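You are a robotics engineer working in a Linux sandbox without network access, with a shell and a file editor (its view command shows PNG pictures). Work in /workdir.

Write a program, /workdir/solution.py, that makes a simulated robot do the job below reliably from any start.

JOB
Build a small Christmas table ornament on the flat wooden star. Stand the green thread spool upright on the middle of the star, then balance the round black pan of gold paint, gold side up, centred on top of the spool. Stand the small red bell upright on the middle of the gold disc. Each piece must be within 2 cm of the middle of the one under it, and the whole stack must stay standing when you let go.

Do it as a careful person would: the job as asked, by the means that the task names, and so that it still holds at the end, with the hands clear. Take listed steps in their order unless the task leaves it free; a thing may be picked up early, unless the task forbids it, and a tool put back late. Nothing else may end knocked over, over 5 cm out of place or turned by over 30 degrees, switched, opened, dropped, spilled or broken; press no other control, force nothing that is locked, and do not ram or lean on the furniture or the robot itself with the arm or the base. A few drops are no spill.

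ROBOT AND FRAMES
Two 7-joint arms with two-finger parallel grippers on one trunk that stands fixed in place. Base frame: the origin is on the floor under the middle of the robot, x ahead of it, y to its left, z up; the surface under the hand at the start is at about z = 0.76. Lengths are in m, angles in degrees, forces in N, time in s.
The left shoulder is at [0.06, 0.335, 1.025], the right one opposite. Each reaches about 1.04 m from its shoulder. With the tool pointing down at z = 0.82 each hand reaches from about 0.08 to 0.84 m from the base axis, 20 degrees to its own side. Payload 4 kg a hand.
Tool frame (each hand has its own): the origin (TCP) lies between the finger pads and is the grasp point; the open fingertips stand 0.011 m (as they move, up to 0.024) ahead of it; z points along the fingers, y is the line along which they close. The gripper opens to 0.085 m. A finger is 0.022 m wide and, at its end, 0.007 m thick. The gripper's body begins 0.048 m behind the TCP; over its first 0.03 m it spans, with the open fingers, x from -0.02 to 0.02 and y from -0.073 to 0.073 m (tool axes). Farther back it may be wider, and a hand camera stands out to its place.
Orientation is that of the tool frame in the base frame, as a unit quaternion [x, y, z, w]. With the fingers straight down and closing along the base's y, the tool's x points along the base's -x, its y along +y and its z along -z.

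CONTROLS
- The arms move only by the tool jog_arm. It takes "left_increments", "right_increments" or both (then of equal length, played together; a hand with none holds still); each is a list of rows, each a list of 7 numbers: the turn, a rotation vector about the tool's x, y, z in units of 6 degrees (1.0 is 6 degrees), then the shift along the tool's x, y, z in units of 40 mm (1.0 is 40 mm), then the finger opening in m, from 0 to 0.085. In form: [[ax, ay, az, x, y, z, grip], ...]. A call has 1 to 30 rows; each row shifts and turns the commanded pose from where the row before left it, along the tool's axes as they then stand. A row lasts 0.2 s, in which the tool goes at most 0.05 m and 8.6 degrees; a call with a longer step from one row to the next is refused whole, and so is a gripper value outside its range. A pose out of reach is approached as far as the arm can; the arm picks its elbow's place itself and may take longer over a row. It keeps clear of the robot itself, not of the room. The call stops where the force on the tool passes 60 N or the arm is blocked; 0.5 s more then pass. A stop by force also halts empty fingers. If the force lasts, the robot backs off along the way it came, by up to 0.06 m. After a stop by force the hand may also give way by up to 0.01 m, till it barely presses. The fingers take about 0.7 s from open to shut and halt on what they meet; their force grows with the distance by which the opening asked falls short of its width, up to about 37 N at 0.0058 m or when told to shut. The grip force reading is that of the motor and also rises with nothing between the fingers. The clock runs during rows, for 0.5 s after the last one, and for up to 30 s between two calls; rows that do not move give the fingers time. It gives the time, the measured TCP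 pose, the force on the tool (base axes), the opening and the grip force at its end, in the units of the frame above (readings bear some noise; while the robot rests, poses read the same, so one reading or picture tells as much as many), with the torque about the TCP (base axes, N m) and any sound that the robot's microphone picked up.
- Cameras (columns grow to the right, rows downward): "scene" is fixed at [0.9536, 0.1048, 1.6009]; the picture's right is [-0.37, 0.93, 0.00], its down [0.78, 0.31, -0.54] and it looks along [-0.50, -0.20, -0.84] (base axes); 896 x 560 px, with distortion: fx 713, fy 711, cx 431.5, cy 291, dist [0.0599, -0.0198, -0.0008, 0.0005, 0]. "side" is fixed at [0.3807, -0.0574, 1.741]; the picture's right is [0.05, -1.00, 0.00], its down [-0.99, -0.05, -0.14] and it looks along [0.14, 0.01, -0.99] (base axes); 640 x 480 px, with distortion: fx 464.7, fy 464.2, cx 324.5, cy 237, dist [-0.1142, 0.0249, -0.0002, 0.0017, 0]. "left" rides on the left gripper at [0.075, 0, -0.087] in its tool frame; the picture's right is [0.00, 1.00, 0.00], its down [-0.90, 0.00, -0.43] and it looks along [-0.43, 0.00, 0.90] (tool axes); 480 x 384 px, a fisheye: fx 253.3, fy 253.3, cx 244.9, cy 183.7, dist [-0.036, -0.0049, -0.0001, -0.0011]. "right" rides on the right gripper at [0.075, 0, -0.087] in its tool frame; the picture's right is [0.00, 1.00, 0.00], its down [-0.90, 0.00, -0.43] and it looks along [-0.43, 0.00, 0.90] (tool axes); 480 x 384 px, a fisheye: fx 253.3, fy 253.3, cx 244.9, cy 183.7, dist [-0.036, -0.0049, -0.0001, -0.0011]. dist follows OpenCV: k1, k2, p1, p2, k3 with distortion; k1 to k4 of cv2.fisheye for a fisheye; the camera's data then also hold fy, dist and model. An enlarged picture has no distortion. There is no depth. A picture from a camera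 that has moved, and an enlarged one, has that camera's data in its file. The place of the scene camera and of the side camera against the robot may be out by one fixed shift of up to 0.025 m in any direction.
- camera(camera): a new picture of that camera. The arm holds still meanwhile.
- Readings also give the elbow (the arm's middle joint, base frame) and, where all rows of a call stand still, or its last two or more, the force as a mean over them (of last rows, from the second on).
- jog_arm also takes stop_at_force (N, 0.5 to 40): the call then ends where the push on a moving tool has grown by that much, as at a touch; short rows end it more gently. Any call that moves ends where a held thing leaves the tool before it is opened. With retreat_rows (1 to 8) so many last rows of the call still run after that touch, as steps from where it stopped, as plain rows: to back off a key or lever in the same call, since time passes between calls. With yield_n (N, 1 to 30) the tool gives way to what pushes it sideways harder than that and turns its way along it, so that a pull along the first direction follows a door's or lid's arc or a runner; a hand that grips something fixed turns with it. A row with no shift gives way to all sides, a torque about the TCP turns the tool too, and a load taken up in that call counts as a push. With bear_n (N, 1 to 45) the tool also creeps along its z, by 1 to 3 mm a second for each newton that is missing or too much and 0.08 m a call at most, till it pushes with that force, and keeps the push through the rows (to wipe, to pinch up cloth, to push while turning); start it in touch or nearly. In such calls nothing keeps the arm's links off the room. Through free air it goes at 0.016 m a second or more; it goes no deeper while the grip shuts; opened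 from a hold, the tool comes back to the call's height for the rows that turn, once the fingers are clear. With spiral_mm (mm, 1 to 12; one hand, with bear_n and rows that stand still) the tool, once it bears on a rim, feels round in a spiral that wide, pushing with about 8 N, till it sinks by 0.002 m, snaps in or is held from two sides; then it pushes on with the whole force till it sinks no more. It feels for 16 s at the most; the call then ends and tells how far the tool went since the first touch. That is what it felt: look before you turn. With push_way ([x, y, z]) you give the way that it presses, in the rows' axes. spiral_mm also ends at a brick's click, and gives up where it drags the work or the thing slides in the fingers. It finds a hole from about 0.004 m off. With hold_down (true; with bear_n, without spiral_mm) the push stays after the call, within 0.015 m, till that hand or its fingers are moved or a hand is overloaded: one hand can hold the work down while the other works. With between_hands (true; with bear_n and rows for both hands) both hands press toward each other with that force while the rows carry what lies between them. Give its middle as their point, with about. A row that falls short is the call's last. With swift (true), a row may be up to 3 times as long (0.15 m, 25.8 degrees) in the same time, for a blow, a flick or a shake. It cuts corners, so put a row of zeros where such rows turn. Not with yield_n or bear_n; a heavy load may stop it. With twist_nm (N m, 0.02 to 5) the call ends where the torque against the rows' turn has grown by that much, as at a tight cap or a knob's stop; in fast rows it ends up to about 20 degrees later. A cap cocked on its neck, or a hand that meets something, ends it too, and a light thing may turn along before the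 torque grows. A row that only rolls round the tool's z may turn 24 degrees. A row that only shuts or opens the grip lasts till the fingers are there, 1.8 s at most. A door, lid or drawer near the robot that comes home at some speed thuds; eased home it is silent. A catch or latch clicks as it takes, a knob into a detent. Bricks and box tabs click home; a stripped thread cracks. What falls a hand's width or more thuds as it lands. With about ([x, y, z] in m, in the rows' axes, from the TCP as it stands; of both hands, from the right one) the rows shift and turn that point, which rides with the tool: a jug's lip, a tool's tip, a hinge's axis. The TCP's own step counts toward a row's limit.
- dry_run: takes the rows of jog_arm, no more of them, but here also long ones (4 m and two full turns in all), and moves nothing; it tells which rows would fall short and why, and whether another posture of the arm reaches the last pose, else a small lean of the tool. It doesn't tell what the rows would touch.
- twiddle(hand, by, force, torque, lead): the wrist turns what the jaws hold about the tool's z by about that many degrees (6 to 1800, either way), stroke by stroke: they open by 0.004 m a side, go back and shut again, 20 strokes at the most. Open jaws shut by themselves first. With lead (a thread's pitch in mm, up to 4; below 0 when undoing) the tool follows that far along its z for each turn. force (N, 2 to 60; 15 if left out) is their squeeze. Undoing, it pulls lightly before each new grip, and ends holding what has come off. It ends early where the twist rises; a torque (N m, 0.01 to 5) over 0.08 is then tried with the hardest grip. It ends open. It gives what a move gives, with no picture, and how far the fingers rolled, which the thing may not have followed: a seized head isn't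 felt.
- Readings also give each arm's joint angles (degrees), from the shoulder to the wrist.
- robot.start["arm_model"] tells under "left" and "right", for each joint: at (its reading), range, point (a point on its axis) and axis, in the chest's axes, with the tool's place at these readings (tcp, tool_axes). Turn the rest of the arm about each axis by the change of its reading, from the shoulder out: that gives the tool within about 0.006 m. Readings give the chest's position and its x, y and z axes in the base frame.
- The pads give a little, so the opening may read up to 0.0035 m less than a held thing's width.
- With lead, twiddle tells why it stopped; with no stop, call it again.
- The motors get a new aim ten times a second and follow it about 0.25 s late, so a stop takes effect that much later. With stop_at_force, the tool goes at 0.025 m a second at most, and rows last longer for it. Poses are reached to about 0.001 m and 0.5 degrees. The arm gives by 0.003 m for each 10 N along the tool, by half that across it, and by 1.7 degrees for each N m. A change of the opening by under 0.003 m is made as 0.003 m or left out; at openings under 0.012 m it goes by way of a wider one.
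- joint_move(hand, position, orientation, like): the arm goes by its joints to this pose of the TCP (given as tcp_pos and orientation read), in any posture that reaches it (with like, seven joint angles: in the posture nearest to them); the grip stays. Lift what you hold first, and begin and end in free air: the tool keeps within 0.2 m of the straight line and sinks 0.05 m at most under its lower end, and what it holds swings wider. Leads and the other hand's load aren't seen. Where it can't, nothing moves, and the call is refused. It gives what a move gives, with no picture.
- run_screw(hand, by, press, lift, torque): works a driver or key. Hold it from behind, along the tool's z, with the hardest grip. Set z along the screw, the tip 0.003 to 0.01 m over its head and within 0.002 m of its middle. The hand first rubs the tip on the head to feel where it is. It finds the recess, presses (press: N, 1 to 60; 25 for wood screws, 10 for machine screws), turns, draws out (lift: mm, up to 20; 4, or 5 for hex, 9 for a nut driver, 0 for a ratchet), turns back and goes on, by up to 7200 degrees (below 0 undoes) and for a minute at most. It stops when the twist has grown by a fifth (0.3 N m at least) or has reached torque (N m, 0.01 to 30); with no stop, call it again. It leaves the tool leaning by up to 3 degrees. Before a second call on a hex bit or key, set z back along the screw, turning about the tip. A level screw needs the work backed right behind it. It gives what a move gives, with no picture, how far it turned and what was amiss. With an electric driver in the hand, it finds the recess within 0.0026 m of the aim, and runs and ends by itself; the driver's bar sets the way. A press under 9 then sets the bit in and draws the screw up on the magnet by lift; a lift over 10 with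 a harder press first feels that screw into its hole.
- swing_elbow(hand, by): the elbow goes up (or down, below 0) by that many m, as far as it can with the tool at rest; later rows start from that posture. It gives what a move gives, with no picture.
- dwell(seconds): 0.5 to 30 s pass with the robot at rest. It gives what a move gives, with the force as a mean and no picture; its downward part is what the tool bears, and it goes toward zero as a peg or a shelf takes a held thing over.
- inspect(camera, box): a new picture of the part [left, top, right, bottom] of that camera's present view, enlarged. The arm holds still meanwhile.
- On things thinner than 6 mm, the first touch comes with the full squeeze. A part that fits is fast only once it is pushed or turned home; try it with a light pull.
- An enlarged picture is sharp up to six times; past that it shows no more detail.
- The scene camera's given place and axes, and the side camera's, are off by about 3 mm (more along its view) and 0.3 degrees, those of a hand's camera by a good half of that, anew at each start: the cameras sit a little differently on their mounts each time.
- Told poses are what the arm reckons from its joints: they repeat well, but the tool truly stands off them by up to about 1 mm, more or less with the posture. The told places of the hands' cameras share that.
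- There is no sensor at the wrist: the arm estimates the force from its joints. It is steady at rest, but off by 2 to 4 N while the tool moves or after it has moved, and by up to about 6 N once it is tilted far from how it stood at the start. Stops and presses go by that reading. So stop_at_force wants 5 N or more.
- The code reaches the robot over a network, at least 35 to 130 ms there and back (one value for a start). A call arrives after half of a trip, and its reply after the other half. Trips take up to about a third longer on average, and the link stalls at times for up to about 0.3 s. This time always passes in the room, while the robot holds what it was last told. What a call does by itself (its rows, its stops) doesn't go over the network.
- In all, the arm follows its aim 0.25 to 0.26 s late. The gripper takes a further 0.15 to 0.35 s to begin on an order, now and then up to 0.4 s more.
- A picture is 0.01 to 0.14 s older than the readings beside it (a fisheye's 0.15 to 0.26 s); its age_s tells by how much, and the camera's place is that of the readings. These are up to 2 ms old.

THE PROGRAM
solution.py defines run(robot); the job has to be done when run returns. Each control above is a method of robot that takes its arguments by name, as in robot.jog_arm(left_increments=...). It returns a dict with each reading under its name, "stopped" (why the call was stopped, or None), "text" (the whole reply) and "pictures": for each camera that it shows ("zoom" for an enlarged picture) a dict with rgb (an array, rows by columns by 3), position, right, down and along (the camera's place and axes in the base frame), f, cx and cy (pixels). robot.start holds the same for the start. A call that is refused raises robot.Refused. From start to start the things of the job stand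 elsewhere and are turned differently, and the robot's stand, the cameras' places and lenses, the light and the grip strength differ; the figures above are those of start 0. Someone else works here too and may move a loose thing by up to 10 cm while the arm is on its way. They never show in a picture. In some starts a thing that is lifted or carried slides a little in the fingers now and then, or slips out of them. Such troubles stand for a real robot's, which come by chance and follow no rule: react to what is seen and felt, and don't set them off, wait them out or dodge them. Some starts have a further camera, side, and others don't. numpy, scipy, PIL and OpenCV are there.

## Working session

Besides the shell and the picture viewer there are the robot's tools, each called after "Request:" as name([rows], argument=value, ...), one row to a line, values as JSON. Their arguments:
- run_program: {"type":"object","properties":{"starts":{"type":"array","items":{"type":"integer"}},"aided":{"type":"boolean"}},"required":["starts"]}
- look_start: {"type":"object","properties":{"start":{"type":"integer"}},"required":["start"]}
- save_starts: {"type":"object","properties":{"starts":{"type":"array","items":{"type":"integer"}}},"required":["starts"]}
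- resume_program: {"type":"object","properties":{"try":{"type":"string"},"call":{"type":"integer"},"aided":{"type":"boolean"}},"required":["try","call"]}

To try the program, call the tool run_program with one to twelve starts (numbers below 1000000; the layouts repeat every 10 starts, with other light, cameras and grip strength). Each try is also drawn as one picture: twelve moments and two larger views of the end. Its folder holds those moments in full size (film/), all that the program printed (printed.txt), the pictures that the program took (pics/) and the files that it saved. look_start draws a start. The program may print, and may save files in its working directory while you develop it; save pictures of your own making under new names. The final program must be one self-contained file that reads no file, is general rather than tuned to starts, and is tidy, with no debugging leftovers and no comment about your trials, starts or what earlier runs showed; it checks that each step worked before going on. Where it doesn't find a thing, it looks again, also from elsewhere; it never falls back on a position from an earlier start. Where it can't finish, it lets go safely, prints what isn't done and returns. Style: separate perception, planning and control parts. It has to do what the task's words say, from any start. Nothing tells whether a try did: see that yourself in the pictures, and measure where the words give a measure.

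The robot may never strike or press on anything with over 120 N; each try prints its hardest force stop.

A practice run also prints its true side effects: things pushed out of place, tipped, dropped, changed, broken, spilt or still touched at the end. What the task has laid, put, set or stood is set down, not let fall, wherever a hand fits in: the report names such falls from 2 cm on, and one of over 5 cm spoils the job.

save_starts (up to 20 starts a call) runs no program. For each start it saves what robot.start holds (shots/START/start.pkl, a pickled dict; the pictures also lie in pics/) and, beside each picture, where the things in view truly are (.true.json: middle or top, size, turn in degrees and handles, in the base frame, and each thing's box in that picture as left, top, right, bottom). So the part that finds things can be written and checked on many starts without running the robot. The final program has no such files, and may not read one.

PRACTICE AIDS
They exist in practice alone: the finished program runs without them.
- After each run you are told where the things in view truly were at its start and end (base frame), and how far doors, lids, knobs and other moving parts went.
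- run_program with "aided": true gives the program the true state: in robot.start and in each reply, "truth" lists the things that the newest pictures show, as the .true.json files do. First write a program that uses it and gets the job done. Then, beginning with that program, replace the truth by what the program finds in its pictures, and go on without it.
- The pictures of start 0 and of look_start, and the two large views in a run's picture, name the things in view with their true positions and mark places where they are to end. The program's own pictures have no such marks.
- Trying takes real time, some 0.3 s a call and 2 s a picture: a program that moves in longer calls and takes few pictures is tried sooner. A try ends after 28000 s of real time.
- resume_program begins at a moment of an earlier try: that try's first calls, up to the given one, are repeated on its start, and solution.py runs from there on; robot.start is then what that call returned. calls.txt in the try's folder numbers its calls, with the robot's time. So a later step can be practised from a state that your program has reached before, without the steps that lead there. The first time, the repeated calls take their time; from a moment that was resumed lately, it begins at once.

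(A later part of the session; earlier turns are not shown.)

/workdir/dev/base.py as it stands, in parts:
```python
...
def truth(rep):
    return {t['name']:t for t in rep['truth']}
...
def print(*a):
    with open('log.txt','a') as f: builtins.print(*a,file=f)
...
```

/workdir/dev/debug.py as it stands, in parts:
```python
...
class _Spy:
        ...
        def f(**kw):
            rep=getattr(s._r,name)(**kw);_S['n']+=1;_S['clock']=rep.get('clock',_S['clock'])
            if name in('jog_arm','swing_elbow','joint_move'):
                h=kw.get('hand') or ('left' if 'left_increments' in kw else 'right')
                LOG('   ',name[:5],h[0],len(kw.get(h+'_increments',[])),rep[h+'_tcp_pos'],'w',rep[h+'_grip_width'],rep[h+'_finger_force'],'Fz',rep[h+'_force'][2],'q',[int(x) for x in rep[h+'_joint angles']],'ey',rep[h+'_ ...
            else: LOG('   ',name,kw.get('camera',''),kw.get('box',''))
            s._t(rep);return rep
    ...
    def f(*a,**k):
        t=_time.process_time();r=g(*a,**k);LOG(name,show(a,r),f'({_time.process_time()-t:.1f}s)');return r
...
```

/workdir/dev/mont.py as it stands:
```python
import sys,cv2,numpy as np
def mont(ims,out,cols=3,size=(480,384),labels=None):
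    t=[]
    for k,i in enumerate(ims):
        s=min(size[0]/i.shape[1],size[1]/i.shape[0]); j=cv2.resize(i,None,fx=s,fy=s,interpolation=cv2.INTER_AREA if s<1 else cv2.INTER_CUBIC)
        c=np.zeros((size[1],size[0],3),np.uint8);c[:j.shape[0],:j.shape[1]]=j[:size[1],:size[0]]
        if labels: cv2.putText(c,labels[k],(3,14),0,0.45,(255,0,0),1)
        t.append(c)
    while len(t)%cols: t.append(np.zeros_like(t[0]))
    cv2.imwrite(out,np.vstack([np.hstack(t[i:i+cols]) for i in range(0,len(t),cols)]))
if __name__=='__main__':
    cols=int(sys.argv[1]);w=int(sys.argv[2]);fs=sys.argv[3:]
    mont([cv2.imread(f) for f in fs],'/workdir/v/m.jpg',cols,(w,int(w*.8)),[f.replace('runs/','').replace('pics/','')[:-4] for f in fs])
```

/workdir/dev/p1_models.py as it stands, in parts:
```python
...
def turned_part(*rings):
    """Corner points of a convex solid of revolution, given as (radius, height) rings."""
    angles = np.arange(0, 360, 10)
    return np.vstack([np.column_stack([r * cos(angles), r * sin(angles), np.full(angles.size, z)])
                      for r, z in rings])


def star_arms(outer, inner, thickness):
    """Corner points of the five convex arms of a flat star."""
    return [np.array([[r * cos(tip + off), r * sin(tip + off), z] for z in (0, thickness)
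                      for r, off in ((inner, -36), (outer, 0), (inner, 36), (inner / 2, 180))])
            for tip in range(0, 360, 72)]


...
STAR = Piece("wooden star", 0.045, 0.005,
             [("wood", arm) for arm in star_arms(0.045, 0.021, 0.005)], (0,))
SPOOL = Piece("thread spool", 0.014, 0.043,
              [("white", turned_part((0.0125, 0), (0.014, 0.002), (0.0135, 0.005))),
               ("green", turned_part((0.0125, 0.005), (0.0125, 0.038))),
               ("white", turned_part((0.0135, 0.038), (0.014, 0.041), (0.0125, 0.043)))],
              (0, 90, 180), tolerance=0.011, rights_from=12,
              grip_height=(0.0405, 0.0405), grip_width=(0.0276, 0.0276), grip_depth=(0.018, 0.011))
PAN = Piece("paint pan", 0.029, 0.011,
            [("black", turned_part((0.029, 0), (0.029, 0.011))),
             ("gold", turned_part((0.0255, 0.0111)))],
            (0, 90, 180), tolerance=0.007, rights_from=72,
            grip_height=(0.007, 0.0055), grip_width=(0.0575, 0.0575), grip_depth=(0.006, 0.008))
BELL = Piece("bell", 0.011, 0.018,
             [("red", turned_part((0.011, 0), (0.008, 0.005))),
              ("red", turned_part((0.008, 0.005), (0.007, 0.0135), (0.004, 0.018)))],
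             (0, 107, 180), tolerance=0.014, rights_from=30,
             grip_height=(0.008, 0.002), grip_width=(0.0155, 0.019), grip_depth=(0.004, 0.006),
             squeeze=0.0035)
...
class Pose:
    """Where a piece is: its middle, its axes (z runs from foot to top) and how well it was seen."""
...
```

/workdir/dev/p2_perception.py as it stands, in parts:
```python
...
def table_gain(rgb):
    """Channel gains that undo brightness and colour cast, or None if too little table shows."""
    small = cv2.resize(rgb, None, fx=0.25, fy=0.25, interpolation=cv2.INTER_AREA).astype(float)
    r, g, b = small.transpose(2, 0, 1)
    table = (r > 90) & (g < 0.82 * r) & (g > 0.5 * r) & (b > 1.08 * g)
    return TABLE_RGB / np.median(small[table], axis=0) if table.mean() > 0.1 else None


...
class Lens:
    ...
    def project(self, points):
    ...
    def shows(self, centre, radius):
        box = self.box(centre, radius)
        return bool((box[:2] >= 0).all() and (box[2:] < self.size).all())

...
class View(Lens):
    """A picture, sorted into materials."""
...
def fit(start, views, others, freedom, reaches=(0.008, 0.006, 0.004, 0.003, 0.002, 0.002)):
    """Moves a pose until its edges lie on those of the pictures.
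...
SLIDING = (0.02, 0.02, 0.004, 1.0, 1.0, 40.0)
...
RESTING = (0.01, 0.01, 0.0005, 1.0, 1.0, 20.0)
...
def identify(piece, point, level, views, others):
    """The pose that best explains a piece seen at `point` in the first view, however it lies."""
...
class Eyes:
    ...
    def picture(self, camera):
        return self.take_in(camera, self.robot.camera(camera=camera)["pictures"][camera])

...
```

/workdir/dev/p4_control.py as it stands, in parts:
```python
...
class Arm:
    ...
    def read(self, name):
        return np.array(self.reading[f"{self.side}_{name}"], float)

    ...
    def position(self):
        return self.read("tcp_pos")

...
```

Request:
run_program(starts=[4,1], aided=true)

```text
start 4: the program ran to its end; ended at 175 s after 137 calls; force stops 0; side effects: none; picture: runs/008_start4/film.png
truly, at the start (base frame, m): thread spool middle [0.748, 0.177, 0.781], turned -73.0 degrees; wooden star middle [0.414, 0.021, 0.762], turned 80.0 degrees; gold paint pan middle [0.41, -0.246, 0.765], turned -110.0 degrees; bell ornament middle [0.403, -0.163, 0.769], turned -110.0 degrees; gift tag middle [0.665, -0.255, 0.76], its own corners [[0.624, -0.22, 0.76], [0.617, -0.279, 0.76], [0.706, -0.29, 0.76], [0.713, -0.231, 0.76]], 100% lying open; gift tag middle [0.67, -0.16, 0.76], its own corners [[0.623, -0.134, 0.76], [0.628, -0.194, 0.76], [0.717, -0.186, 0.76], [0.712, -0.126, 0.76]], 100% lying open; ink pad lid middle [0.674, -0.38, 0.777], turned to -0.0 degrees (shut 0.0, open 150.0); ink pad middle [0.675, -0.38, 0.767], turned -90.0 degrees; creasing pen middle [0.71, 0.026, 0.765], turned 6.0 degrees; paper burnisher middle [0.702, -0.035, 0.763], turned -4.0 degrees; star stamp middle [0.79, -0.28, 0.79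], turned -98.0 degrees; striped card middle [0.775, 0.304, 0.76], its own corners [[0.625, 0.414, 0.76], [0.623, 0.2, 0.76], [0.92, 0.196, 0.76], [0.922, 0.411, 0.76]], 100% lying open; ruler middle [0.814, 0.295, 0.761], turned -91.0 degrees; bonbon charm middle [0.704, 0.49, 0.763], turned -117.0 degrees; glue stick cap middle [0.85, -0.07, 0.831], turned -90.0 degrees; glue stick middle [0.85, -0.07, 0.797], turned -90.0 degrees
truly, at the end (base frame, m): thread spool middle [0.42, 0.021, 0.786], turned -122.0 degrees; wooden star middle [0.414, 0.021, 0.762], turned 80.0 degrees; gold paint pan middle [0.423, 0.021, 0.813], turned -76.0 degrees; bell ornament middle [0.424, 0.018, 0.828], turned -115.0 degrees; ink pad lid middle [0.674, -0.38, 0.777], turned to -0.0 degrees (shut 0.0, open 150.0); ink pad middle [0.675, -0.38, 0.767], turned -90.0 degrees; gift tag middle [0.665, -0.255, 0.76], its own corners [[0.624, -0.22, 0.76], [0.617, -0.279, 0.76], [0.706, -0.29, 0.76], [0.713, -0.231, 0.76]], 100% lying open
truly, parts that move: ink pad lid turns from 0 (shut) to 150 (open) degrees: -0 at the start, -0 to -0 on the way, -0 at the end
The ornament stands.

start 1: the program ran to its end; ended at 696 s after 528 calls; force stops 0; side effects: none; picture: runs/008_start1/film.png
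truly, at the start (base frame, m): thread spool middle [0.721, -0.003, 0.781], turned 142.0 degrees; wooden star middle [0.546, -0.217, 0.762], turned 59.0 degrees; gold paint pan middle [0.546, -0.387, 0.765], turned 19.0 degrees; bell ornament middle [0.465, 0.13, 0.769], turned -173.0 degrees; gift tag middle [0.67, -0.26, 0.76], its own corners [[0.623, -0.234, 0.76], [0.628, -0.294, 0.76], [0.717, -0.286, 0.76], [0.712, -0.226, 0.76]], 100% lying open; gift tag middle [0.665, -0.355, 0.76], its own corners [[0.624, -0.32, 0.76], [0.617, -0.379, 0.76], [0.706, -0.39, 0.76], [0.713, -0.331, 0.76]], 100% lying open; paper burnisher middle [0.702, -0.135, 0.763], turned -4.0 degrees; creasing pen middle [0.71, -0.074, 0.765], turned 6.0 degrees; ink pad lid middle [0.674, -0.48, 0.777], turned to -0.0 degrees (shut 0.0, open 150.0); ink pad middle [0.675, -0.48, 0.767], turned -90.0 degrees; star stamp middle [0.79, -0.38, 0.79], turned -98.0 degrees; glue stick cap middle [0.85, -0.17, 0.831], turned -90.0 degrees; glue stick middle [0.85, -0.17, 0.797], turned -90.0 degrees; eraser middle [0.835, -0.085, 0.765], turned -70.0 degrees
truly, at the end (base frame, m): thread spool middle [0.548, -0.217, 0.786], turned 139.0 degrees; wooden star middle [0.546, -0.217, 0.762], turned 59.0 degrees; gold paint pan middle [0.547, -0.218, 0.813], turned 46.0 degrees; bell ornament middle [0.55, -0.217, 0.828], turned 115.0 degrees; gift tag middle [0.665, -0.355, 0.76], its own corners [[0.624, -0.32, 0.76], [0.617, -0.379, 0.76], [0.706, -0.39, 0.76], [0.713, -0.331, 0.76]], 100% lying open; gift tag middle [0.67, -0.26, 0.76], its own corners [[0.623, -0.234, 0.76], [0.628, -0.294, 0.76], [0.717, -0.286, 0.76], [0.712, -0.226, 0.76]], 100% lying open; ink pad lid middle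 [0.674, -0.48, 0.777], turned to -0.0 degrees (shut 0.0, open 150.0); ink pad middle [0.675, -0.48, 0.767], turned -90.0 degrees; bonbon charm middle [0.704, 0.39, 0.763], turned -117.0 degrees
truly, parts that move: ink pad lid turns from 0 (shut) to 150 (open) degrees: -0 at the start, -0 to -0 on the way, -0 at the end
Looking again: the bell is no longer where it was
The ornament stands.
```

```bash
cd /workdir && cat > dev/lg.sh <<'E'
#!/bin/bash
# brief log
grep -vE "   (jog_a|inspect|camera|swing)|truth" /workdir/runs/$1/log.txt | sed -E 's/np.float64//; s/Grasp\(cost=\(([0-9]+\.[0-9]).*\), side/\1 /; s/ +/ /g; s/stance=array//; s/, width=.*//' | cut -c1-170
E
chmod +x dev/lg.sh; dev/lg.sh 008_start4; echo; dev/lg.sh 008_start1 | head -70
```

```text
[ 10 15] recognise 1v bell c=[ 0.4012 -0.1617 0.7601] tilt=0 hd=-41 bot=0.7511 q=0.88 err=[-1.8 1.3 -8.9] ttilt=0 (0.1s)
[ 11 15] recognise 1v pan c=[ 0.3939 -0.2424 0.7678] tilt=1 hd=19 bot=0.7617 q=0.82 err=[-16.1 3.6 2.8] ttilt=0 (0.2s)
[ 12 15] recognise 1v spool c=[0.7316 0.1773 0.7853] tilt=1 hd=-24 bot=0.7637 q=0.89 err=[-16.4 0.3 4.3] ttilt=0 (0.1s)
[ 13 15] recognise 1v star c=[0.401 0.0219 0.7642] tilt=1 hd=-90 bot=0.7613 q=0.78 err=[-17.2 1.6 2.2] ttilt=0 (0.1s)
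[ 13 15] plan_grasp thread spool 1.1 ='left', ([ 0.7313, 0.1777, 0.8096, -50.7114, 5. ])
[ 19 22] recognise 2v spool c=[0.748 0.1759 0.7854] tilt=1 hd=-128 bot=0.7637 q=0.73 err=[ 0. -1.1 4.4] ttilt=0 (0.7s)
[ 19 22] check_spool_ends spool c=[0.748 0.1759 0.7854] tilt=1 hd=-128 bot=0.7637 q=0.73 (0.0s)
[ 19 22] plan_grasp thread spool 2.9 ='left', ([ 0.7471, 0.1759, 0.8058, 1.9835, 10. ])
[ 23 29] recheck spool c=[0.7485 0.1756 0.7824] tilt=0 hd=-26 bot=0.7608 q=0.84 err=[ 0.5 -1.4 1.4] ttilt=0 moved=[ 0.5 -0.3 0.8] (0.0s)
[ 28 38] recheck star c=[0.4162 0.0191 0.7643] tilt=0 hd=59 bot=0.7617 q=0.62 err=[-2. -1.1 2.3] ttilt=0 moved=[15.2 -2.7 0.1] (0.0s)
[ 30 38] recognise 1v star c=[0.4214 0.0196 0.7705] tilt=0 hd=-85 bot=0.7677 q=0.82 err=[ 3.2 -0.7 8.5] ttilt=0 (0.1s)
[ 31 38] recheck spool c=[0.4474 0.0988 0.8283] tilt=1 hd=2 bot=0.8065 q=0.76 err=[ 1.4 -2.2 3.3] ttilt=1 moved=[ 1.3 -2. 3.8] (0.0s)
[ 35 45] set_down [ 0.4186 0.022 0.8079 -41.1154 10.799 ] sunk=-0.0039 touched=True dz=0.0034 (0.0s)
[ 37 48] stack True (0.6s)
[ 43 52] recognise 2v spool c=[0.4205 0.019 0.7887] tilt=0 hd=-25 bot=0.7671 q=0.85 err=[ 1.5 -2. 2.7] ttilt=0 (0.3s)
[ 43 52] check_spool_ends spool c=[0.4205 0.019 0.7887] tilt=0 hd=-25 bot=0.7671 q=0.85 (0.0s)
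[ 43 52] recognise 2v star c=[0.419 0.0173 0.7646] tilt=0 hd=-132 bot=0.7619 q=0.81 err=[ 0.8 -2.9 2.6] ttilt=0 (0.2s)
[ 43 52] plan_grasp paint pan 8.4 ='right', ([ 0.3939, -0.2424, 0.7826, 0.4997, 0. ])
[ 50 60] recognise 2v pan c=[ 0.4107 -0.2474 0.7657] tilt=2 hd=-19 bot=0.7590 q=0.63 err=[ 0.7 -1.4 0.7] ttilt=0 (2.5s)
[ 50 60] plan_grasp paint pan 1.0 ='right', ([ 0.4107, -0.2474, 0.7809, 14.0216, 0. ])
[ 54 69] recheck pan c=[ 0.4114 -0.2475 0.7669] tilt=2 hd=-7 bot=0.7606 q=0.78 err=[ 1.4 -1.5 1.9] ttilt=0 moved=[ 0.7 -0.1 0.2] (0.0s)
[ 59 77] recheck spool c=[0.4215 0.0194 0.787 ] tilt=1 hd=-4 bot=0.7653 q=0.90 err=[ 2.5 -1.6 1. ] ttilt=0 moved=[ 1. 0.3 -0. ] (0.0s)
[ 60 77] recheck pan c=[ 0.4318 -0.027 0.8486] tilt=1 hd=28 bot=0.8425 q=0.70 err=[ 0.8 -2. -0.4] ttilt=2 moved=[ 0.4 -1.9 -2. ] (0.0s)
[ 64 83] set_down [ 0.4213 0.0191 0.8314 44.4279 2.9213] sunk=0.0012 touched=True dz=-0.0013 (0.0s)
[ 66 86] stack True (0.2s)
[ 73 90] recognise 2v pan c=[0.4232 0.0186 0.8124] tilt=2 hd=8 bot=0.8058 q=0.78 err=[ 0.2 -2.4 -0.6] ttilt=0 (0.4s)
[ 73 90] recognise 2v spool c=[0.4195 0.0191 0.7848] tilt=0 hd=-155 bot=0.7632 q=0.78 err=[-0.5 -1.9 -1.2] ttilt=0 (0.3s)
[ 73 90] check_spool_ends spool c=[0.4195 0.0191 0.7848] tilt=0 hd=-155 bot=0.7632 q=0.78 (0.0s)
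[ 73 90] recognise 2v star c=[0.4181 0.0174 0.7612] tilt=2 hd=-90 bot=0.7576 q=0.81 err=[-0.1 -2.8 -0.8] ttilt=0 (0.2s)
[ 73 90] plan_grasp bell 1.8 ='right', ([ 0.4012, -0.1617, 0.7793, -3.0782, 0. ])
[ 79 96] recognise 2v bell c=[ 0.4025 -0.1654 0.7674] tilt=1 hd=105 bot=0.7582 q=0.70 err=[-0.5 -2.4 -1.6] ttilt=0 (0.9s)
[ 79 96] plan_grasp bell 2.3 ='right', ([ 0.4033, -0.1647, 0.7881, 41.3455, -5. ])
[ 83 103] recheck bell c=[ 0.4043 -0.1643 0.7687] tilt=1 hd=102 bot=0.7595 q=0.82 err=[ 1.3 -1.3 -0.3] ttilt=0 moved=[ 1.8 1.1 -0.5] (0.0s)
[ 87 110] recheck pan c=[0.4248 0.0184 0.8164] tilt=2 hd=7 bot=0.8100 q=0.86 err=[ 1.8 -2.6 3.4] ttilt=0 moved=[ 1.6 -0.2 -0.6] (0.0s)
[ 88 110] recheck bell c=[ 0.4221 -0.0284 0.8632] tilt=4 hd=-133 bot=0.8535 q=0.43 err=[-1.9 -3.4 -4.8] ttilt=2 moved=[-0.2 -1.7 -4.5] (0.0s)
[ 92 116] set_down [ 0.4253 0.0189 0.8516 44.0963 -4.7316] sunk=0.0000 touched=False dz=-0.0043 (0.0s)
[ 92 116] stack False (0.1s)
[ 97 124] set_down [ 0.5007 -0.1297 0.7881 24.9812 -5. ] sunk=0.0000 touched=True dz=0.0012 (0.0s)
[ 99 128] put_aside None (0.1s)
[106 132] recognise 2v pan c=[0.4237 0.019 0.8127] tilt=0 hd=-45 bot=0.8070 q=0.63 err=[ 0.7 -2. -0.3] ttilt=0 (2.5s)
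[106 132] recognise 2v spool c=[0.4214 0.0197 0.7871] tilt=1 hd=154 bot=0.7655 q=0.74 err=[ 1.4 -1.3 1.1] ttilt=0 (0.7s)
[106 132] check_spool_ends spool c=[0.4214 0.0197 0.7871] tilt=1 hd=154 bot=0.7655 q=0.74 (0.0s)
[106 132] recognise 2v star c=[0.4199 0.0181 0.7632] tilt=1 hd=150 bot=0.7601 q=0.76 err=[ 1.7 -2.2 1.2] ttilt=0 (0.2s)
[106 132] plan_grasp bell 2.1 ='right', ([ 0.5022, -0.1309, 0.7881, -12.5724, -10. ])
[112 141] recognise 2v bell c=[ 0.5033 -0.1309 0.7691] tilt=1 hd=154 bot=0.7599 q=0.72 err=[ 2.3 -1.9 0.1] ttilt=0 (0.7s)
[112 141] plan_grasp bell 0.0 ='right', ([ 0.5033, -0.1309, 0.7881, 32.2285, 0. ])
[116 148] recheck bell c=[ 0.5027 -0.1309 0.7687] tilt=1 hd=166 bot=0.7596 q=0.80 err=[ 1.7 -1.9 -0.3] ttilt=0 moved=[-0.6 -0.1 -0.5] (0.0s)
[120 154] recheck pan c=[0.4245 0.0187 0.8154] tilt=2 hd=1 bot=0.8091 q=0.84 err=[ 1.5 -2.3 2.4] ttilt=0 moved=[ 0.8 -0.4 0.4] (0.0s)
[121 154] recheck bell c=[ 0.434 -0.0267 0.8609] tilt=2 hd=17 bot=0.8516 q=0.39 err=[-1. -2.7 -4.1] ttilt=0 moved=[-1.3 -2.8 -3.6] (0.0s)
[125 160] set_down [ 0.4247 0.0189 0.8511 44.1383 -0.5828] sunk=0.0000 touched=True dz=-0.0033 (0.0s)
[127 163] stack True (0.2s)
[135 167] recognise 2v bell c=[0.4259 0.0171 0.8267] tilt=1 hd=-114 bot=0.8175 q=0.71 err=[ 1.9 -0.9 -1.3] ttilt=0 (0.6s)
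[135 167] recognise 2v pan c=[0.4237 0.0191 0.813 ] tilt=2 hd=38 bot=0.8067 q=0.57 err=[ 0.7 -1.9 0. ] ttilt=0 (2.4s)
[135 167] recognise 2v spool c=[0.4214 0.0201 0.7867] tilt=0 hd=-154 bot=0.7651 q=0.75 err=[ 1.4 -0.9 0.7] ttilt=0 (0.3s)
[135 167] check_spool_ends spool c=[0.4214 0.0201 0.7867] tilt=0 hd=-154 bot=0.7651 q=0.75 (0.0s)
[135 167] recognise 2v star c=[0.4196 0.0187 0.7632] tilt=1 hd=-49 bot=0.7602 q=0.76 err=[ 1.3 -1.6 1.2] ttilt=0 (0.2s)
[135 167] PRINT The ornament stands.

[ 10 14] recognise 1v bell c=[0.4471 0.1184 0.7641] tilt=0 hd=-155 bot=0.7550 q=0.90 err=[-17.9 -11.6 -4.9] ttilt=0 (0.1s)
[ 11 14] recognise 1v pan c=[ 0.5367 -0.393 0.769 ] tilt=1 hd=51 bot=0.7629 q=0.82 err=[-9.3 -6. 4. ] ttilt=0 (0.2s)
[ 12 14] recognise 1v spool c=[ 0.7073 -0.0125 0.7831] tilt=1 hd=18 bot=0.7614 q=0.85 err=[-13.7 -9.5 2.1] ttilt=0 (0.1s)
[ 13 14] recognise 1v star c=[ 0.535 -0.2304 0.7606] tilt=2 hd=-124 bot=0.7568 q=0.88 err=[-14.7 -11.2 -1.4] ttilt=0 (0.1s)
[ 13 14] plan_grasp thread spool 6.0 ='right', ([ 0.7066, -0.0132, 0.8073, 41.4826, 10. ])
[ 19 22] recognise 2v spool c=[ 0.7232 -0.0029 0.7828] tilt=0 hd=170 bot=0.7611 q=0.77 err=[2.2 0.1 1.8] ttilt=0 (0.5s)
[ 19 22] check_spool_ends spool c=[ 0.7232 -0.0029 0.7828] tilt=0 hd=170 bot=0.7611 q=0.77 (0.0s)
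[ 19 22] plan_grasp thread spool 2.0 ='right', ([ 0.7223, -0.0033, 0.8058, 26.6016, 10. ])
[ 23 29] recheck spool c=[ 0.7229 -0.0034 0.7821] tilt=0 hd=-9 bot=0.7605 q=0.81 err=[ 1.9 -0.4 1.1] ttilt=0 moved=[-0.3 -0.6 0.5] (0.0s)
[ 28 39] recheck star c=[ 0.5441 -0.2234 0.7606] tilt=2 hd=-124 bot=0.7569 q=0.26 err=[-5.6 -4.2 -1.4] ttilt=0 moved=[ 9.1 7. -0. ] (0.1s)
[ 30 39] recognise 1v star c=[ 0.5505 -0.2165 0.7703] tilt=0 hd=-95 bot=0.7677 q=0.81 err=[0.8 2.7 8.3] ttilt=0 (0.1s)
[ 31 39] recheck spool c=[ 0.478 -0.216 0.8218] tilt=2 hd=-6 bot=0.7999 q=0.50 err=[2. 1. 1.8] ttilt=1 moved=[ 0.8 -0.3 2.2] (0.0s)
[ 35 46] set_down [ 0.5493 -0.217 0.809 23.5785 10.7802] sunk=-0.0023 touched=True dz=0.0026 (0.0s)
[ 37 49] stack True (0.7s)
[ 43 53] recognise 2v spool c=[ 0.5495 -0.2169 0.7856] tilt=0 hd=132 bot=0.7640 q=0.79 err=[ 1.5 0.1 -0.4] ttilt=0 (0.3s)
[ 43 53] check_spool_ends spool c=[ 0.5495 -0.2169 0.7856] tilt=0 hd=132 bot=0.7640 q=0.79 (0.0s)
[ 43 53] recognise 2v star c=[ 0.5514 -0.2191 0.7616] tilt=1 hd=-75 bot=0.7582 q=0.80 err=[ 1.8 0.2 -0.4] ttilt=0 (0.2s)
[ 43 53] plan_grasp paint pan 4.4 ='right', ([ 0.5373, -0.3929, 0.7847, 15.5611, -5. ])
[ 49 58] recognise 2v pan c=[ 0.5463 -0.3864 0.7641] tilt=4 hd=57 bot=0.7568 q=0.64 err=[ 0.3 0.6 -0.9] ttilt=0 (2.4s)
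[ 49 58] plan_grasp paint pan 0.8 ='right', ([ 0.5463, -0.3864, 0.7809, -13.5325, 0. ])
[ 53 67] recheck pan c=[ 0.5487 -0.3884 0.7682] tilt=2 hd=26 bot=0.7615 q=0.77 err=[ 2.7 -1.4 3.2] ttilt=0 moved=[ 2.4 -2. 0.8] (0.0s)
[ 58 75] recheck spool c=[ 0.5496 -0.217 0.7886] tilt=0 hd=-1 bot=0.7670 q=0.87 err=[1.6 0. 2.6] ttilt=0 moved=[ 0.1 -0.1 0.3] (0.0s)
[ 59 75] recheck pan c=[ 0.5219 -0.217 0.8514] tilt=1 hd=31 bot=0.8453 q=0.69 err=[2.9 0. 1.4] ttilt=1 moved=[2.4 0.9 0.5] (0.0s)
[ 63 82] set_down [ 0.5465 -0.2177 0.8285 13.5534 2.5626] sunk=-0.0024 touched=True dz=0.0009 (0.0s)
[ 65 85] stack True (0.2s)
[ 73 89] recognise 2v pan c=[ 0.5472 -0.2181 0.8124] tilt=3 hd=-4 bot=0.8056 q=0.72 err=[-0.8 -1.1 -0.6] ttilt=0 (2.4s)
[ 73 89] recognise 2v spool c=[ 0.5473 -0.2174 0.7844] tilt=1 hd=141 bot=0.7627 q=0.73 err=[-0.7 -0.4 -1.6] ttilt=0 (0.9s)
[ 73 89] check_spool_ends spool c=[ 0.5473 -0.2174 0.7844] tilt=1 hd=141 bot=0.7627 q=0.73 (0.0s)
[ 73 89] recognise 2v star c=[ 0.5501 -0.2193 0.7609] tilt=1 hd=-54 bot=0.7574 q=0.80 err=[ 0.4 -0.1 -1.1] ttilt=0 (0.2s)
[ 73 89] plan_grasp bell 4.8 ='right', ([ 0.4471, 0.1184, 0.7832, 34.5066, 0. ])
[ 80 100] recognise 2v bell c=[0.4668 0.1299 0.7686] tilt=1 hd=58 bot=0.7595 q=0.76 err=[ 1.8 -0.1 -0.4] ttilt=0 (0.2s)
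[ 80 100] plan_grasp bell 0.1 ='right', ([ 0.4668, 0.1299, 0.7881, 18.8136, 0. ])
[ 84 107] recheck bell c=[0.4668 0.1299 0.7691] tilt=1 hd=58 bot=0.7600 q=0.00 err=[56.8 56.9 0.1] ttilt=0 moved=[0. 0. 0.] (0.0s)
[ 84 107] PRINT Looking again: the bell is no longer where it was
[ 90 111] recognise 1v bell c=[0.4088 0.0705 0.7619] tilt=0 hd=-119 bot=0.7529 q=0.93 err=[-1.2 -2.5 -7.1] ttilt=0 (0.0s)
[ 90 111] plan_grasp bell 0.0 ='right', ([ 0.4088, 0.0705, 0.7811, 41.8003, 0. ])
[ 96 116] recognise 2v bell c=[0.4117 0.0732 0.7681] tilt=1 hd=89 bot=0.7590 q=0.84 err=[ 1.7 0.2 -0.9] ttilt=0 (0.2s)
[ 96 116] plan_grasp bell 0.8 ='right', ([ 0.4127, 0.0736, 0.7881, 19.2559, -5. ])
[100 122] recheck bell c=[0.4126 0.0728 0.7687] tilt=0 hd=65 bot=0.7596 q=0.87 err=[ 2.6 -0.2 -0.3] ttilt=0 moved=[ 0.9 -0.5 -0.4] (0.0s)
[105 131] recheck pan c=[ 0.5506 -0.216 0.8169] tilt=3 hd=11 bot=0.8101 q=0.85 err=[2.6 1. 3.9] ttilt=0 moved=[ 3.4 2.1 -0. ] (0.0s)
[106 131] recheck bell c=[ 0.5186 -0.2034 0.8646] tilt=1 hd=84 bot=0.8554 q=0.42 err=[-0.4 -0.4 -4.4] ttilt=0 moved=[-2.1 -0.3 -3.6] (0.0s)
[110 138] set_down [ 0.5514 -0.2158 0.8522 13.6379 -4.9653] sunk=0.0000 touched=False dz=-0.0052 (0.0s)
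[110 138] stack False (0.2s)
[115 146] set_down [ 0.4408 -0.34 0.7884 -0.7538 -5. ] sunk=0.0000 touched=True dz=0.0001 (0.0s)
[117 150] put_aside None (0.1s)
[124 156] recognise 2v pan c=[ 0.5473 -0.2171 0.8119] tilt=2 hd=4 bot=0.8054 q=0.63 err=[ 0.3 -0.1 -1.1] ttilt=0 (2.3s)
[124 156] recognise 2v spool c=[ 0.5483 -0.217 0.7845] tilt=0 hd=168 bot=0.7629 q=0.68 err=[ 0.3 0. -1.5] ttilt=0 (0.8s)
[124 156] check_spool_ends spool c=[ 0.5483 -0.217 0.7845] tilt=0 hd=168 bot=0.7629 q=0.68 (0.0s)
[124 156] recognise 2v star c=[ 0.5503 -0.2185 0.7614] tilt=1 hd=-28 bot=0.7581 q=0.79 err=[ 0.6 0.8 -0.6] ttilt=0 (0.2s)
[124 156] plan_grasp bell 2.5 ='right', ([ 0.4402, -0.3396, 0.7881, -23.1991, 0. ])
[130 164] recognise 2v bell c=[ 0.44 -0.339 0.7667] tilt=0 hd=-130 bot=0.7576 q=0.84 err=[ 1. 0. -2.3] ttilt=0 (0.2s)
[130 164] plan_grasp bell 1.1 ='right', ([ 0.441 , -0.3387, 0.7881, 14.3979, -5. ])
[134 171] recheck bell c=[ 0.4406 -0.3394 0.7687] tilt=0 hd=-144 bot=0.7596 q=0.89 err=[ 1.6 -0.4 -0.3] ttilt=0 moved=[ 0.6 -0.4 -0.4] (0.0s)
[138 178] recheck pan c=[ 0.5499 -0.2173 0.8168] tilt=3 hd=8 bot=0.8098 q=0.92 err=[ 2.9 -0.3 3.8] ttilt=0 moved=[ 2.7 -0.2 0.3] (0.1s)
[139 178] recheck bell c=[ 0.5155 -0.2247 0.8635] tilt=2 hd=37 bot=0.8541 q=0.42 err=[-0.5 -0.7 -3.5] ttilt=0 moved=[-2.7 -0.8 -3.5] (0.0s)
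[143 185] set_down [ 0.551 -0.217 0.8525 13.5082 -5.3099] sunk=0.0000 touched=False dz=-0.0045 (0.0s)
[143 185] stack False (0.2s)
[148 194] set_down [ 0.441 -0.34 0.7885 -0.7538 -5. ] sunk=0.0000 touched=True dz=0.0001 (0.0s)
[150 197] put_aside None (0.1s)
[158 202] recognise 2v pan c=[ 0.5473 -0.2171 0.8118] tilt=2 hd=6 bot=0.8052 q=0.62 err=[ 0.3 -0.1 -1.2] ttilt=0 (2.3s)
[158 202] recognise 2v spool c=[ 0.5483 -0.217 0.7843] tilt=0 hd=-166 bot=0.7627 q=0.68 err=[ 0.3 -0. -1.7] ttilt=0 (0.7s)
[158 202] check_spool_ends spool c=[ 0.5483 -0.217 0.7843] tilt=0 hd=-166 bot=0.7627 q=0.68 (0.0s)
[158 202] recognise 2v star c=[ 0.5505 -0.2186 0.7613] tilt=1 hd=-26 bot=0.7580 q=0.80 err=[ 0.8 0.6 -0.7] ttilt=0 (0.2s)
[158 202] plan_grasp bell 1.4 ='right', ([ 0.4387, -0.3395, 0.7881, -23.2358, 5. ])
[164 210] recognise 2v bell c=[ 0.4398 -0.3389 0.7672] tilt=1 hd=-142 bot=0.7581 q=0.83 err=[ 1.8 1.1 -1.8] ttilt=0 (0.2s)
[164 210] plan_grasp bell 1.1 ='right', ([ 0.4398, -0.3389, 0.7881, 6.9137, 0. ])
[168 216] recheck bell c=[ 0.4401 -0.3401 0.7688] tilt=0 hd=-132 bot=0.7597 q=0.88 err=[ 2.1 -0.1 -0.2] ttilt=0 moved=[ 0.3 -1.2 -0.3] (0.0s)
[172 223] recheck pan c=[ 0.5497 -0.2178 0.8167] tilt=3 hd=-0 bot=0.8096 q=0.93 err=[ 2.7 -0.8 3.7] ttilt=0 moved=[ 2.5 -0.7 0.2] (0.0s)
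[173 223] recheck bell c=[ 0.523 -0.238 0.8626] tilt=4 hd=86 bot=0.8529 q=0.42 err=[-1. 0. -4.4] ttilt=0 moved=[-2.4 -0.5 -4.2] (0.0s)
[177 230] set_down [ 0.5502 -0.2177 0.8531 13.4602 -0.2769] sunk=0.0000 touched=False dz=-0.0053 (0.0s)
```

View /workdir/runs/008_start1/film.png

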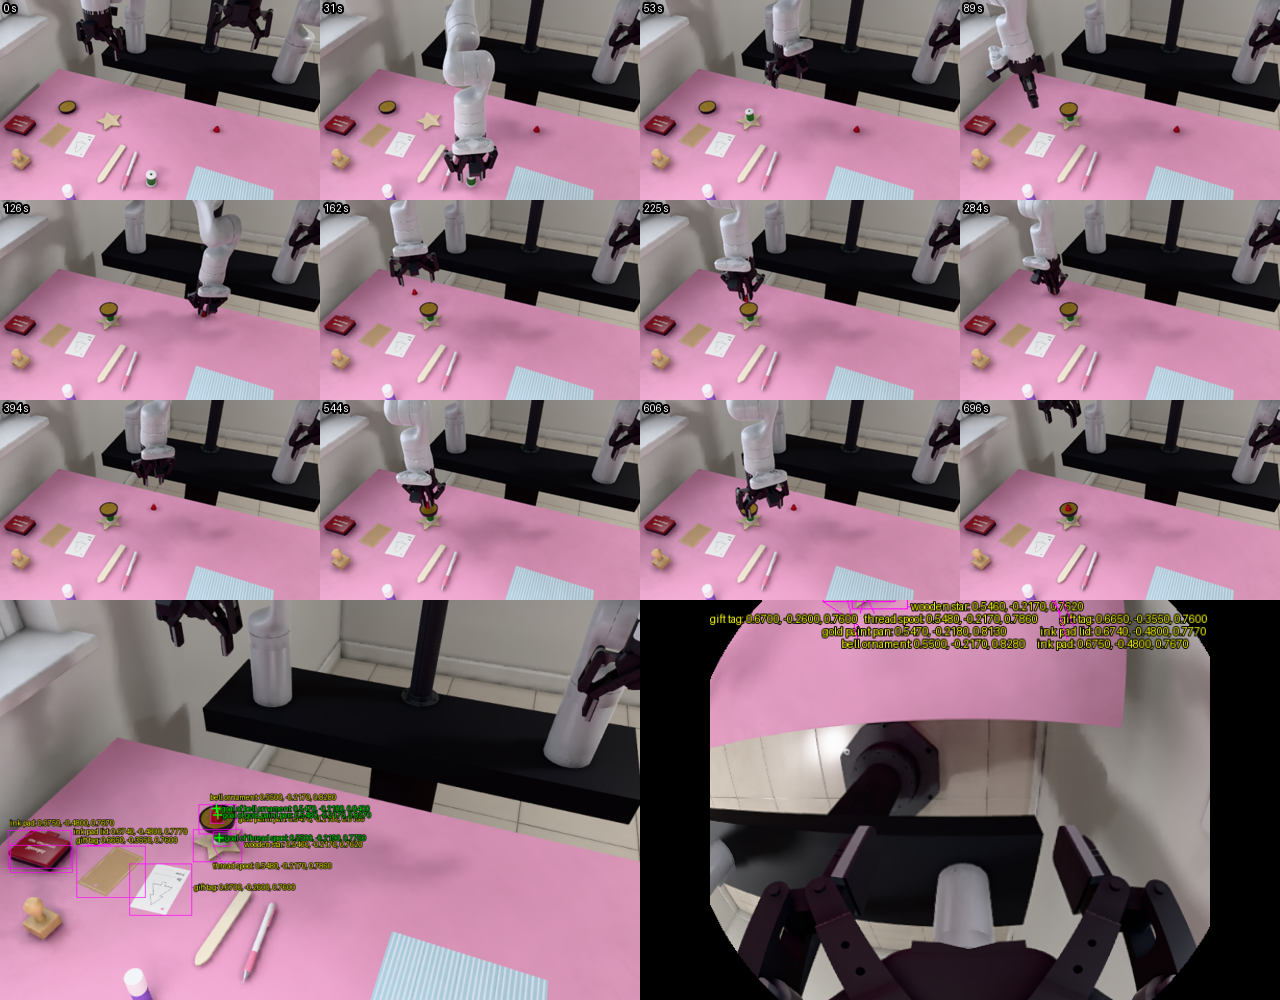

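```bash
cd /workdir && cat > dev/ov.py <<'E'
import sys,json,glob,re,cv2,numpy as np
sys.path.insert(0,'/workdir'); sys.path.insert(0,'/workdir/dev')
exec(open('/workdir/dev/p1_models.py').read()+open('/workdir/dev/p2_perception.py').read())
from mont import mont
PC={'spool':SPOOL,'pan':PAN,'bell':BELL,'star':STAR}
def load(f):
    d=json.load(open(f[:-4]+'.json')); d['rgb']=cv2.imread(f)[...,::-1].copy(); return d
def view(f):
    p=load(f); g=table_gain(p['rgb']); return View(p,np.ones(3) if g is None else g)
def pics(run):
    """call number -> picture file, and truth at each call"""
    fs=[f for f in sorted(glob.glob(f'/workdir/runs/{run}/pics/*.png'),key=lambda f:int(f.split('/')[-1].split('_')[0])) if not f.split('/')[-1].startswith('000')]
    out={};truth={};T={};k=0
    for l in open(f'/workdir/runs/{run}/log.txt'):
        m=re.match(r'\[ *(\d+) +\d+\] +(\w+) (.*)',l)
        if not m: continue
        n=int(m[1])
        if m[2] in('camera','inspect') and k<len(fs): out[n]=fs[k];k+=1
        if m[2]=='truth':
            mm=re.match(r'(\w+) (\[.*\]) (\S+)',m[3]);T[mm[1]]=(np.array(eval(mm[2])),float(mm[3]))
        truth[n]=dict(T)
    return out,truth
def draw(v,poses,scale=1):
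    im=cv2.resize(v.picture['rgb'][...,::-1].copy(),None,fx=scale,fy=scale)
    for p in poses:
        for _,c in p.parts:
            h=cv2.convexHull(((v.project(c)+.5)*scale-.5).astype(np.float32))
            cv2.polylines(im,[np.int32(h*16)],True,(255,255,0),1,cv2.LINE_AA,4)
    return im
E
cat > dev/t1.py <<'E'
from ov import *
P,T=pics('008_start1');ims=[]
for name,calls in (('pan',(46,49)),('spool',(16,19)),('bell',(93,96)),('bell',(106,)),('pan',(59,)),('spool',(31,)),('pan',(53,)),('bell',(100,)),('star',(30,))):
    calls=[c for c in calls]
    vs=[view(P[c]) for c in calls]
    c=T[calls[-1]][name][0]
    p=fit(Pose(PC[name],c,np.eye(3)),vs,[],RESTING) if name!='star' else identify(STAR,c,.76,vs,[])
    print(name,[P[c][-12:] for c in calls],(p.centre-c).round(4),p.tilt,p.quality)
    ims+=[draw(v,[p]) for v in vs]
mont(ims,'/workdir/v/m.jpg',4,(400,400))
E
cd dev; python3 t1.py
```

```text
pan ['055_zoom.png', '059_zoom.png'] [ 0.0007  0.001  -0.0001] 2.7207159400384437 0.6259143813375199
spool ['019_zoom.png', '022_zoom.png'] [0.0024 0.0002 0.0012] 0.30655418700573395 0.7588950877922344
bell ['111_zoom.png', '114_zoom.png'] [ 0.0018  0.0002 -0.0006] 0.3089976152520221 0.8278444934344941
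bell ['126_zoom.png'] [ 0.0017  0.0005 -0.0002] 0.2892807098755885 0.3829075151679597
pan ['072_zoom.png'] [0.0016 0.0006 0.0008] 1.862923725610586 0.6915217925385818
spool ['037_zoom.png'] [0.0012 0.0004 0.0005] 0.7687677029836935 0.49523422078234713
pan ['064_zoom.png'] [ 0.0014 -0.0012  0.0016] 2.4697996454431963 0.7520456057415178
bell ['119_zoom.png'] [ 0.0025 -0.0003 -0.0004] 0.14708272233964603 0.869194637168041
star ['036_zoom.png'] [0.0045 0.0005 0.0083] 0.04570576361614708 0.8053852010858258
```

View /workdir/v/m.jpg

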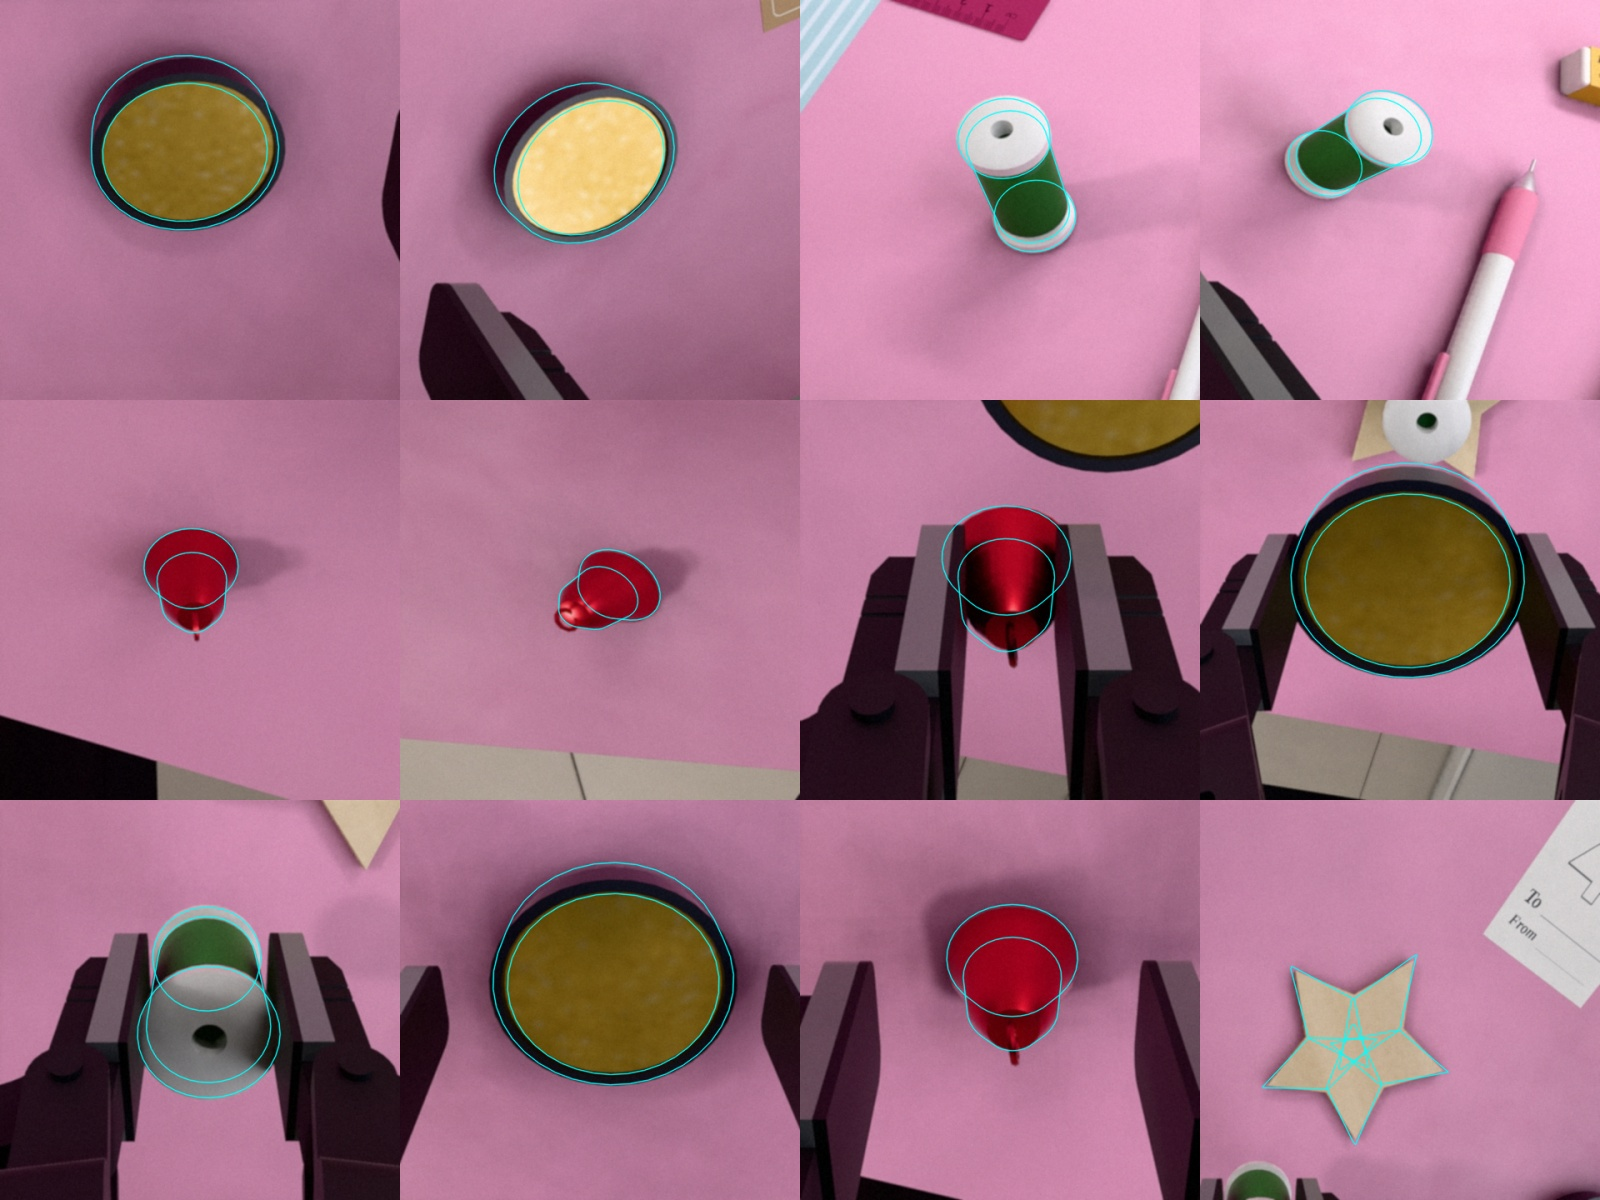

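```bash
cd /workdir && cat > dev/t2.py <<'E'
from ov import *
import itertools
data={k:[] for k in PC}
for run in ('008_start1','008_start4'):
    P,T=pics(run)
    for n,f in P.items():
        if 'zoom' not in f or n>135: continue
        v=view(f)
        if v.position[2]>1.2: continue
        for k in PC:
            c,t=T[n][k]
            if t<2 and v.shows(c,PC[k].extent+.005) and c[2]<.76+PC[k].height/2+.001:
                others=[Pose(PC[o],T[n][o][0],np.eye(3)) for o in PC if o!=k and o!='star']
                data[k].append((v,c,others))
print({k:len(v) for k,v in data.items()})
def score(k,piece):
    q=[];dz=[];tl=[]
    for v,c,o in data[k][:10]:
        if k=='star':
            global STAR
            STAR=piece
            p=identify(piece,c,.76,[v],o)
        else: p=fit(Pose(piece,c,np.eye(3)),[v],o,SLIDING)
        q.append(p.quality);dz.append(p.centre[2]-(.76+piece.height/2));tl.append(p.tilt)
    return f'q={np.mean(q):.3f} dz={1000*np.mean(dz):.1f}+-{1000*np.std(dz):.1f} tilt={np.mean(tl):.1f}'
for ro,ri in itertools.product((.045,.046),(.021,.022,.0225,.023)):
    print('star',ro,ri,score('star',replace(PC['star'],parts=[('wood',a) for a in star_arms(ro,ri,.005)])))
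for rg,zg,z0 in itertools.product((.0255,.026,.0263),(.0111,.0105),(0,)):
    print('pan',rg,zg,z0,score('pan',replace(PAN,parts=[("black", turned_part((0.029, z0), (0.029, 0.011))),("gold", turned_part((rg, zg)))])))
for rb,hf,ch in itertools.product((.0125,.012,.0128),(.005,.004),(0,1)):
    fl=lambda a,s:turned_part((0.0125, a), (0.014, a+s*0.002), (0.0135, a+s*hf)) if ch else turned_part((.014,a),(.014,a+s*hf))
    print('spool',rb,hf,ch,score('spool',replace(SPOOL,parts=[("white", fl(0,1)),("green", turned_part((rb, hf), (rb, .043-hf))),("white", fl(.043,-1))])))
print('bell',score('bell',BELL))
E
cd dev; python3 t2.py
```

```text
{'spool': 6, 'pan': 6, 'bell': 13, 'star': 20}
star 0.045 0.021 q=0.811 dz=4.4+-3.8 tilt=0.6
star 0.045 0.022 q=0.872 dz=1.0+-3.7 tilt=0.8
star 0.045 0.0225 q=0.892 dz=-0.6+-3.5 tilt=0.8
star 0.045 0.023 q=0.925 dz=-2.4+-3.5 tilt=0.8
star 0.046 0.021 q=0.776 dz=2.8+-3.8 tilt=0.5
star 0.046 0.022 q=0.826 dz=-0.5+-3.7 tilt=0.7
star 0.046 0.0225 q=0.862 dz=-2.7+-3.7 tilt=0.7
star 0.046 0.023 q=0.893 dz=-4.6+-3.6 tilt=0.7
pan 0.0255 0.0111 0 q=0.708 dz=2.7+-3.0 tilt=0.7
pan 0.0255 0.0105 0 q=0.716 dz=2.9+-3.1 tilt=0.5
pan 0.026 0.0111 0 q=0.732 dz=1.5+-2.8 tilt=0.8
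pan 0.026 0.0105 0 q=0.748 dz=1.9+-2.8 tilt=0.5
pan 0.0263 0.0111 0 q=0.736 dz=0.7+-2.3 tilt=0.8
pan 0.0263 0.0105 0 q=0.756 dz=1.0+-2.3 tilt=0.6
spool 0.0125 0.005 0 q=0.874 dz=-3.6+-2.0 tilt=0.3
spool 0.0125 0.005 1 q=0.841 dz=2.1+-1.0 tilt=1.0
spool 0.0125 0.004 0 q=0.857 dz=-3.1+-2.0 tilt=1.1
spool 0.0125 0.004 1 q=0.794 dz=2.6+-0.9 tilt=1.6
spool 0.012 0.005 0 q=0.889 dz=-2.7+-1.8 tilt=0.2
spool 0.012 0.005 1 q=0.884 dz=3.1+-0.9 tilt=0.7
spool 0.012 0.004 0 q=0.882 dz=-2.1+-1.7 tilt=1.0
spool 0.012 0.004 1 q=0.849 dz=3.6+-0.9 tilt=1.5
spool 0.0128 0.005 0 q=0.854 dz=-4.1+-2.2 tilt=0.4
spool 0.0128 0.005 1 q=0.803 dz=1.6+-1.0 tilt=1.1
spool 0.0128 0.004 0 q=0.828 dz=-3.6+-2.2 tilt=1.1
spool 0.0128 0.004 1 q=0.754 dz=2.2+-0.9 tilt=1.6
bell q=0.912 dz=-4.7+-1.4 tilt=0.2
```

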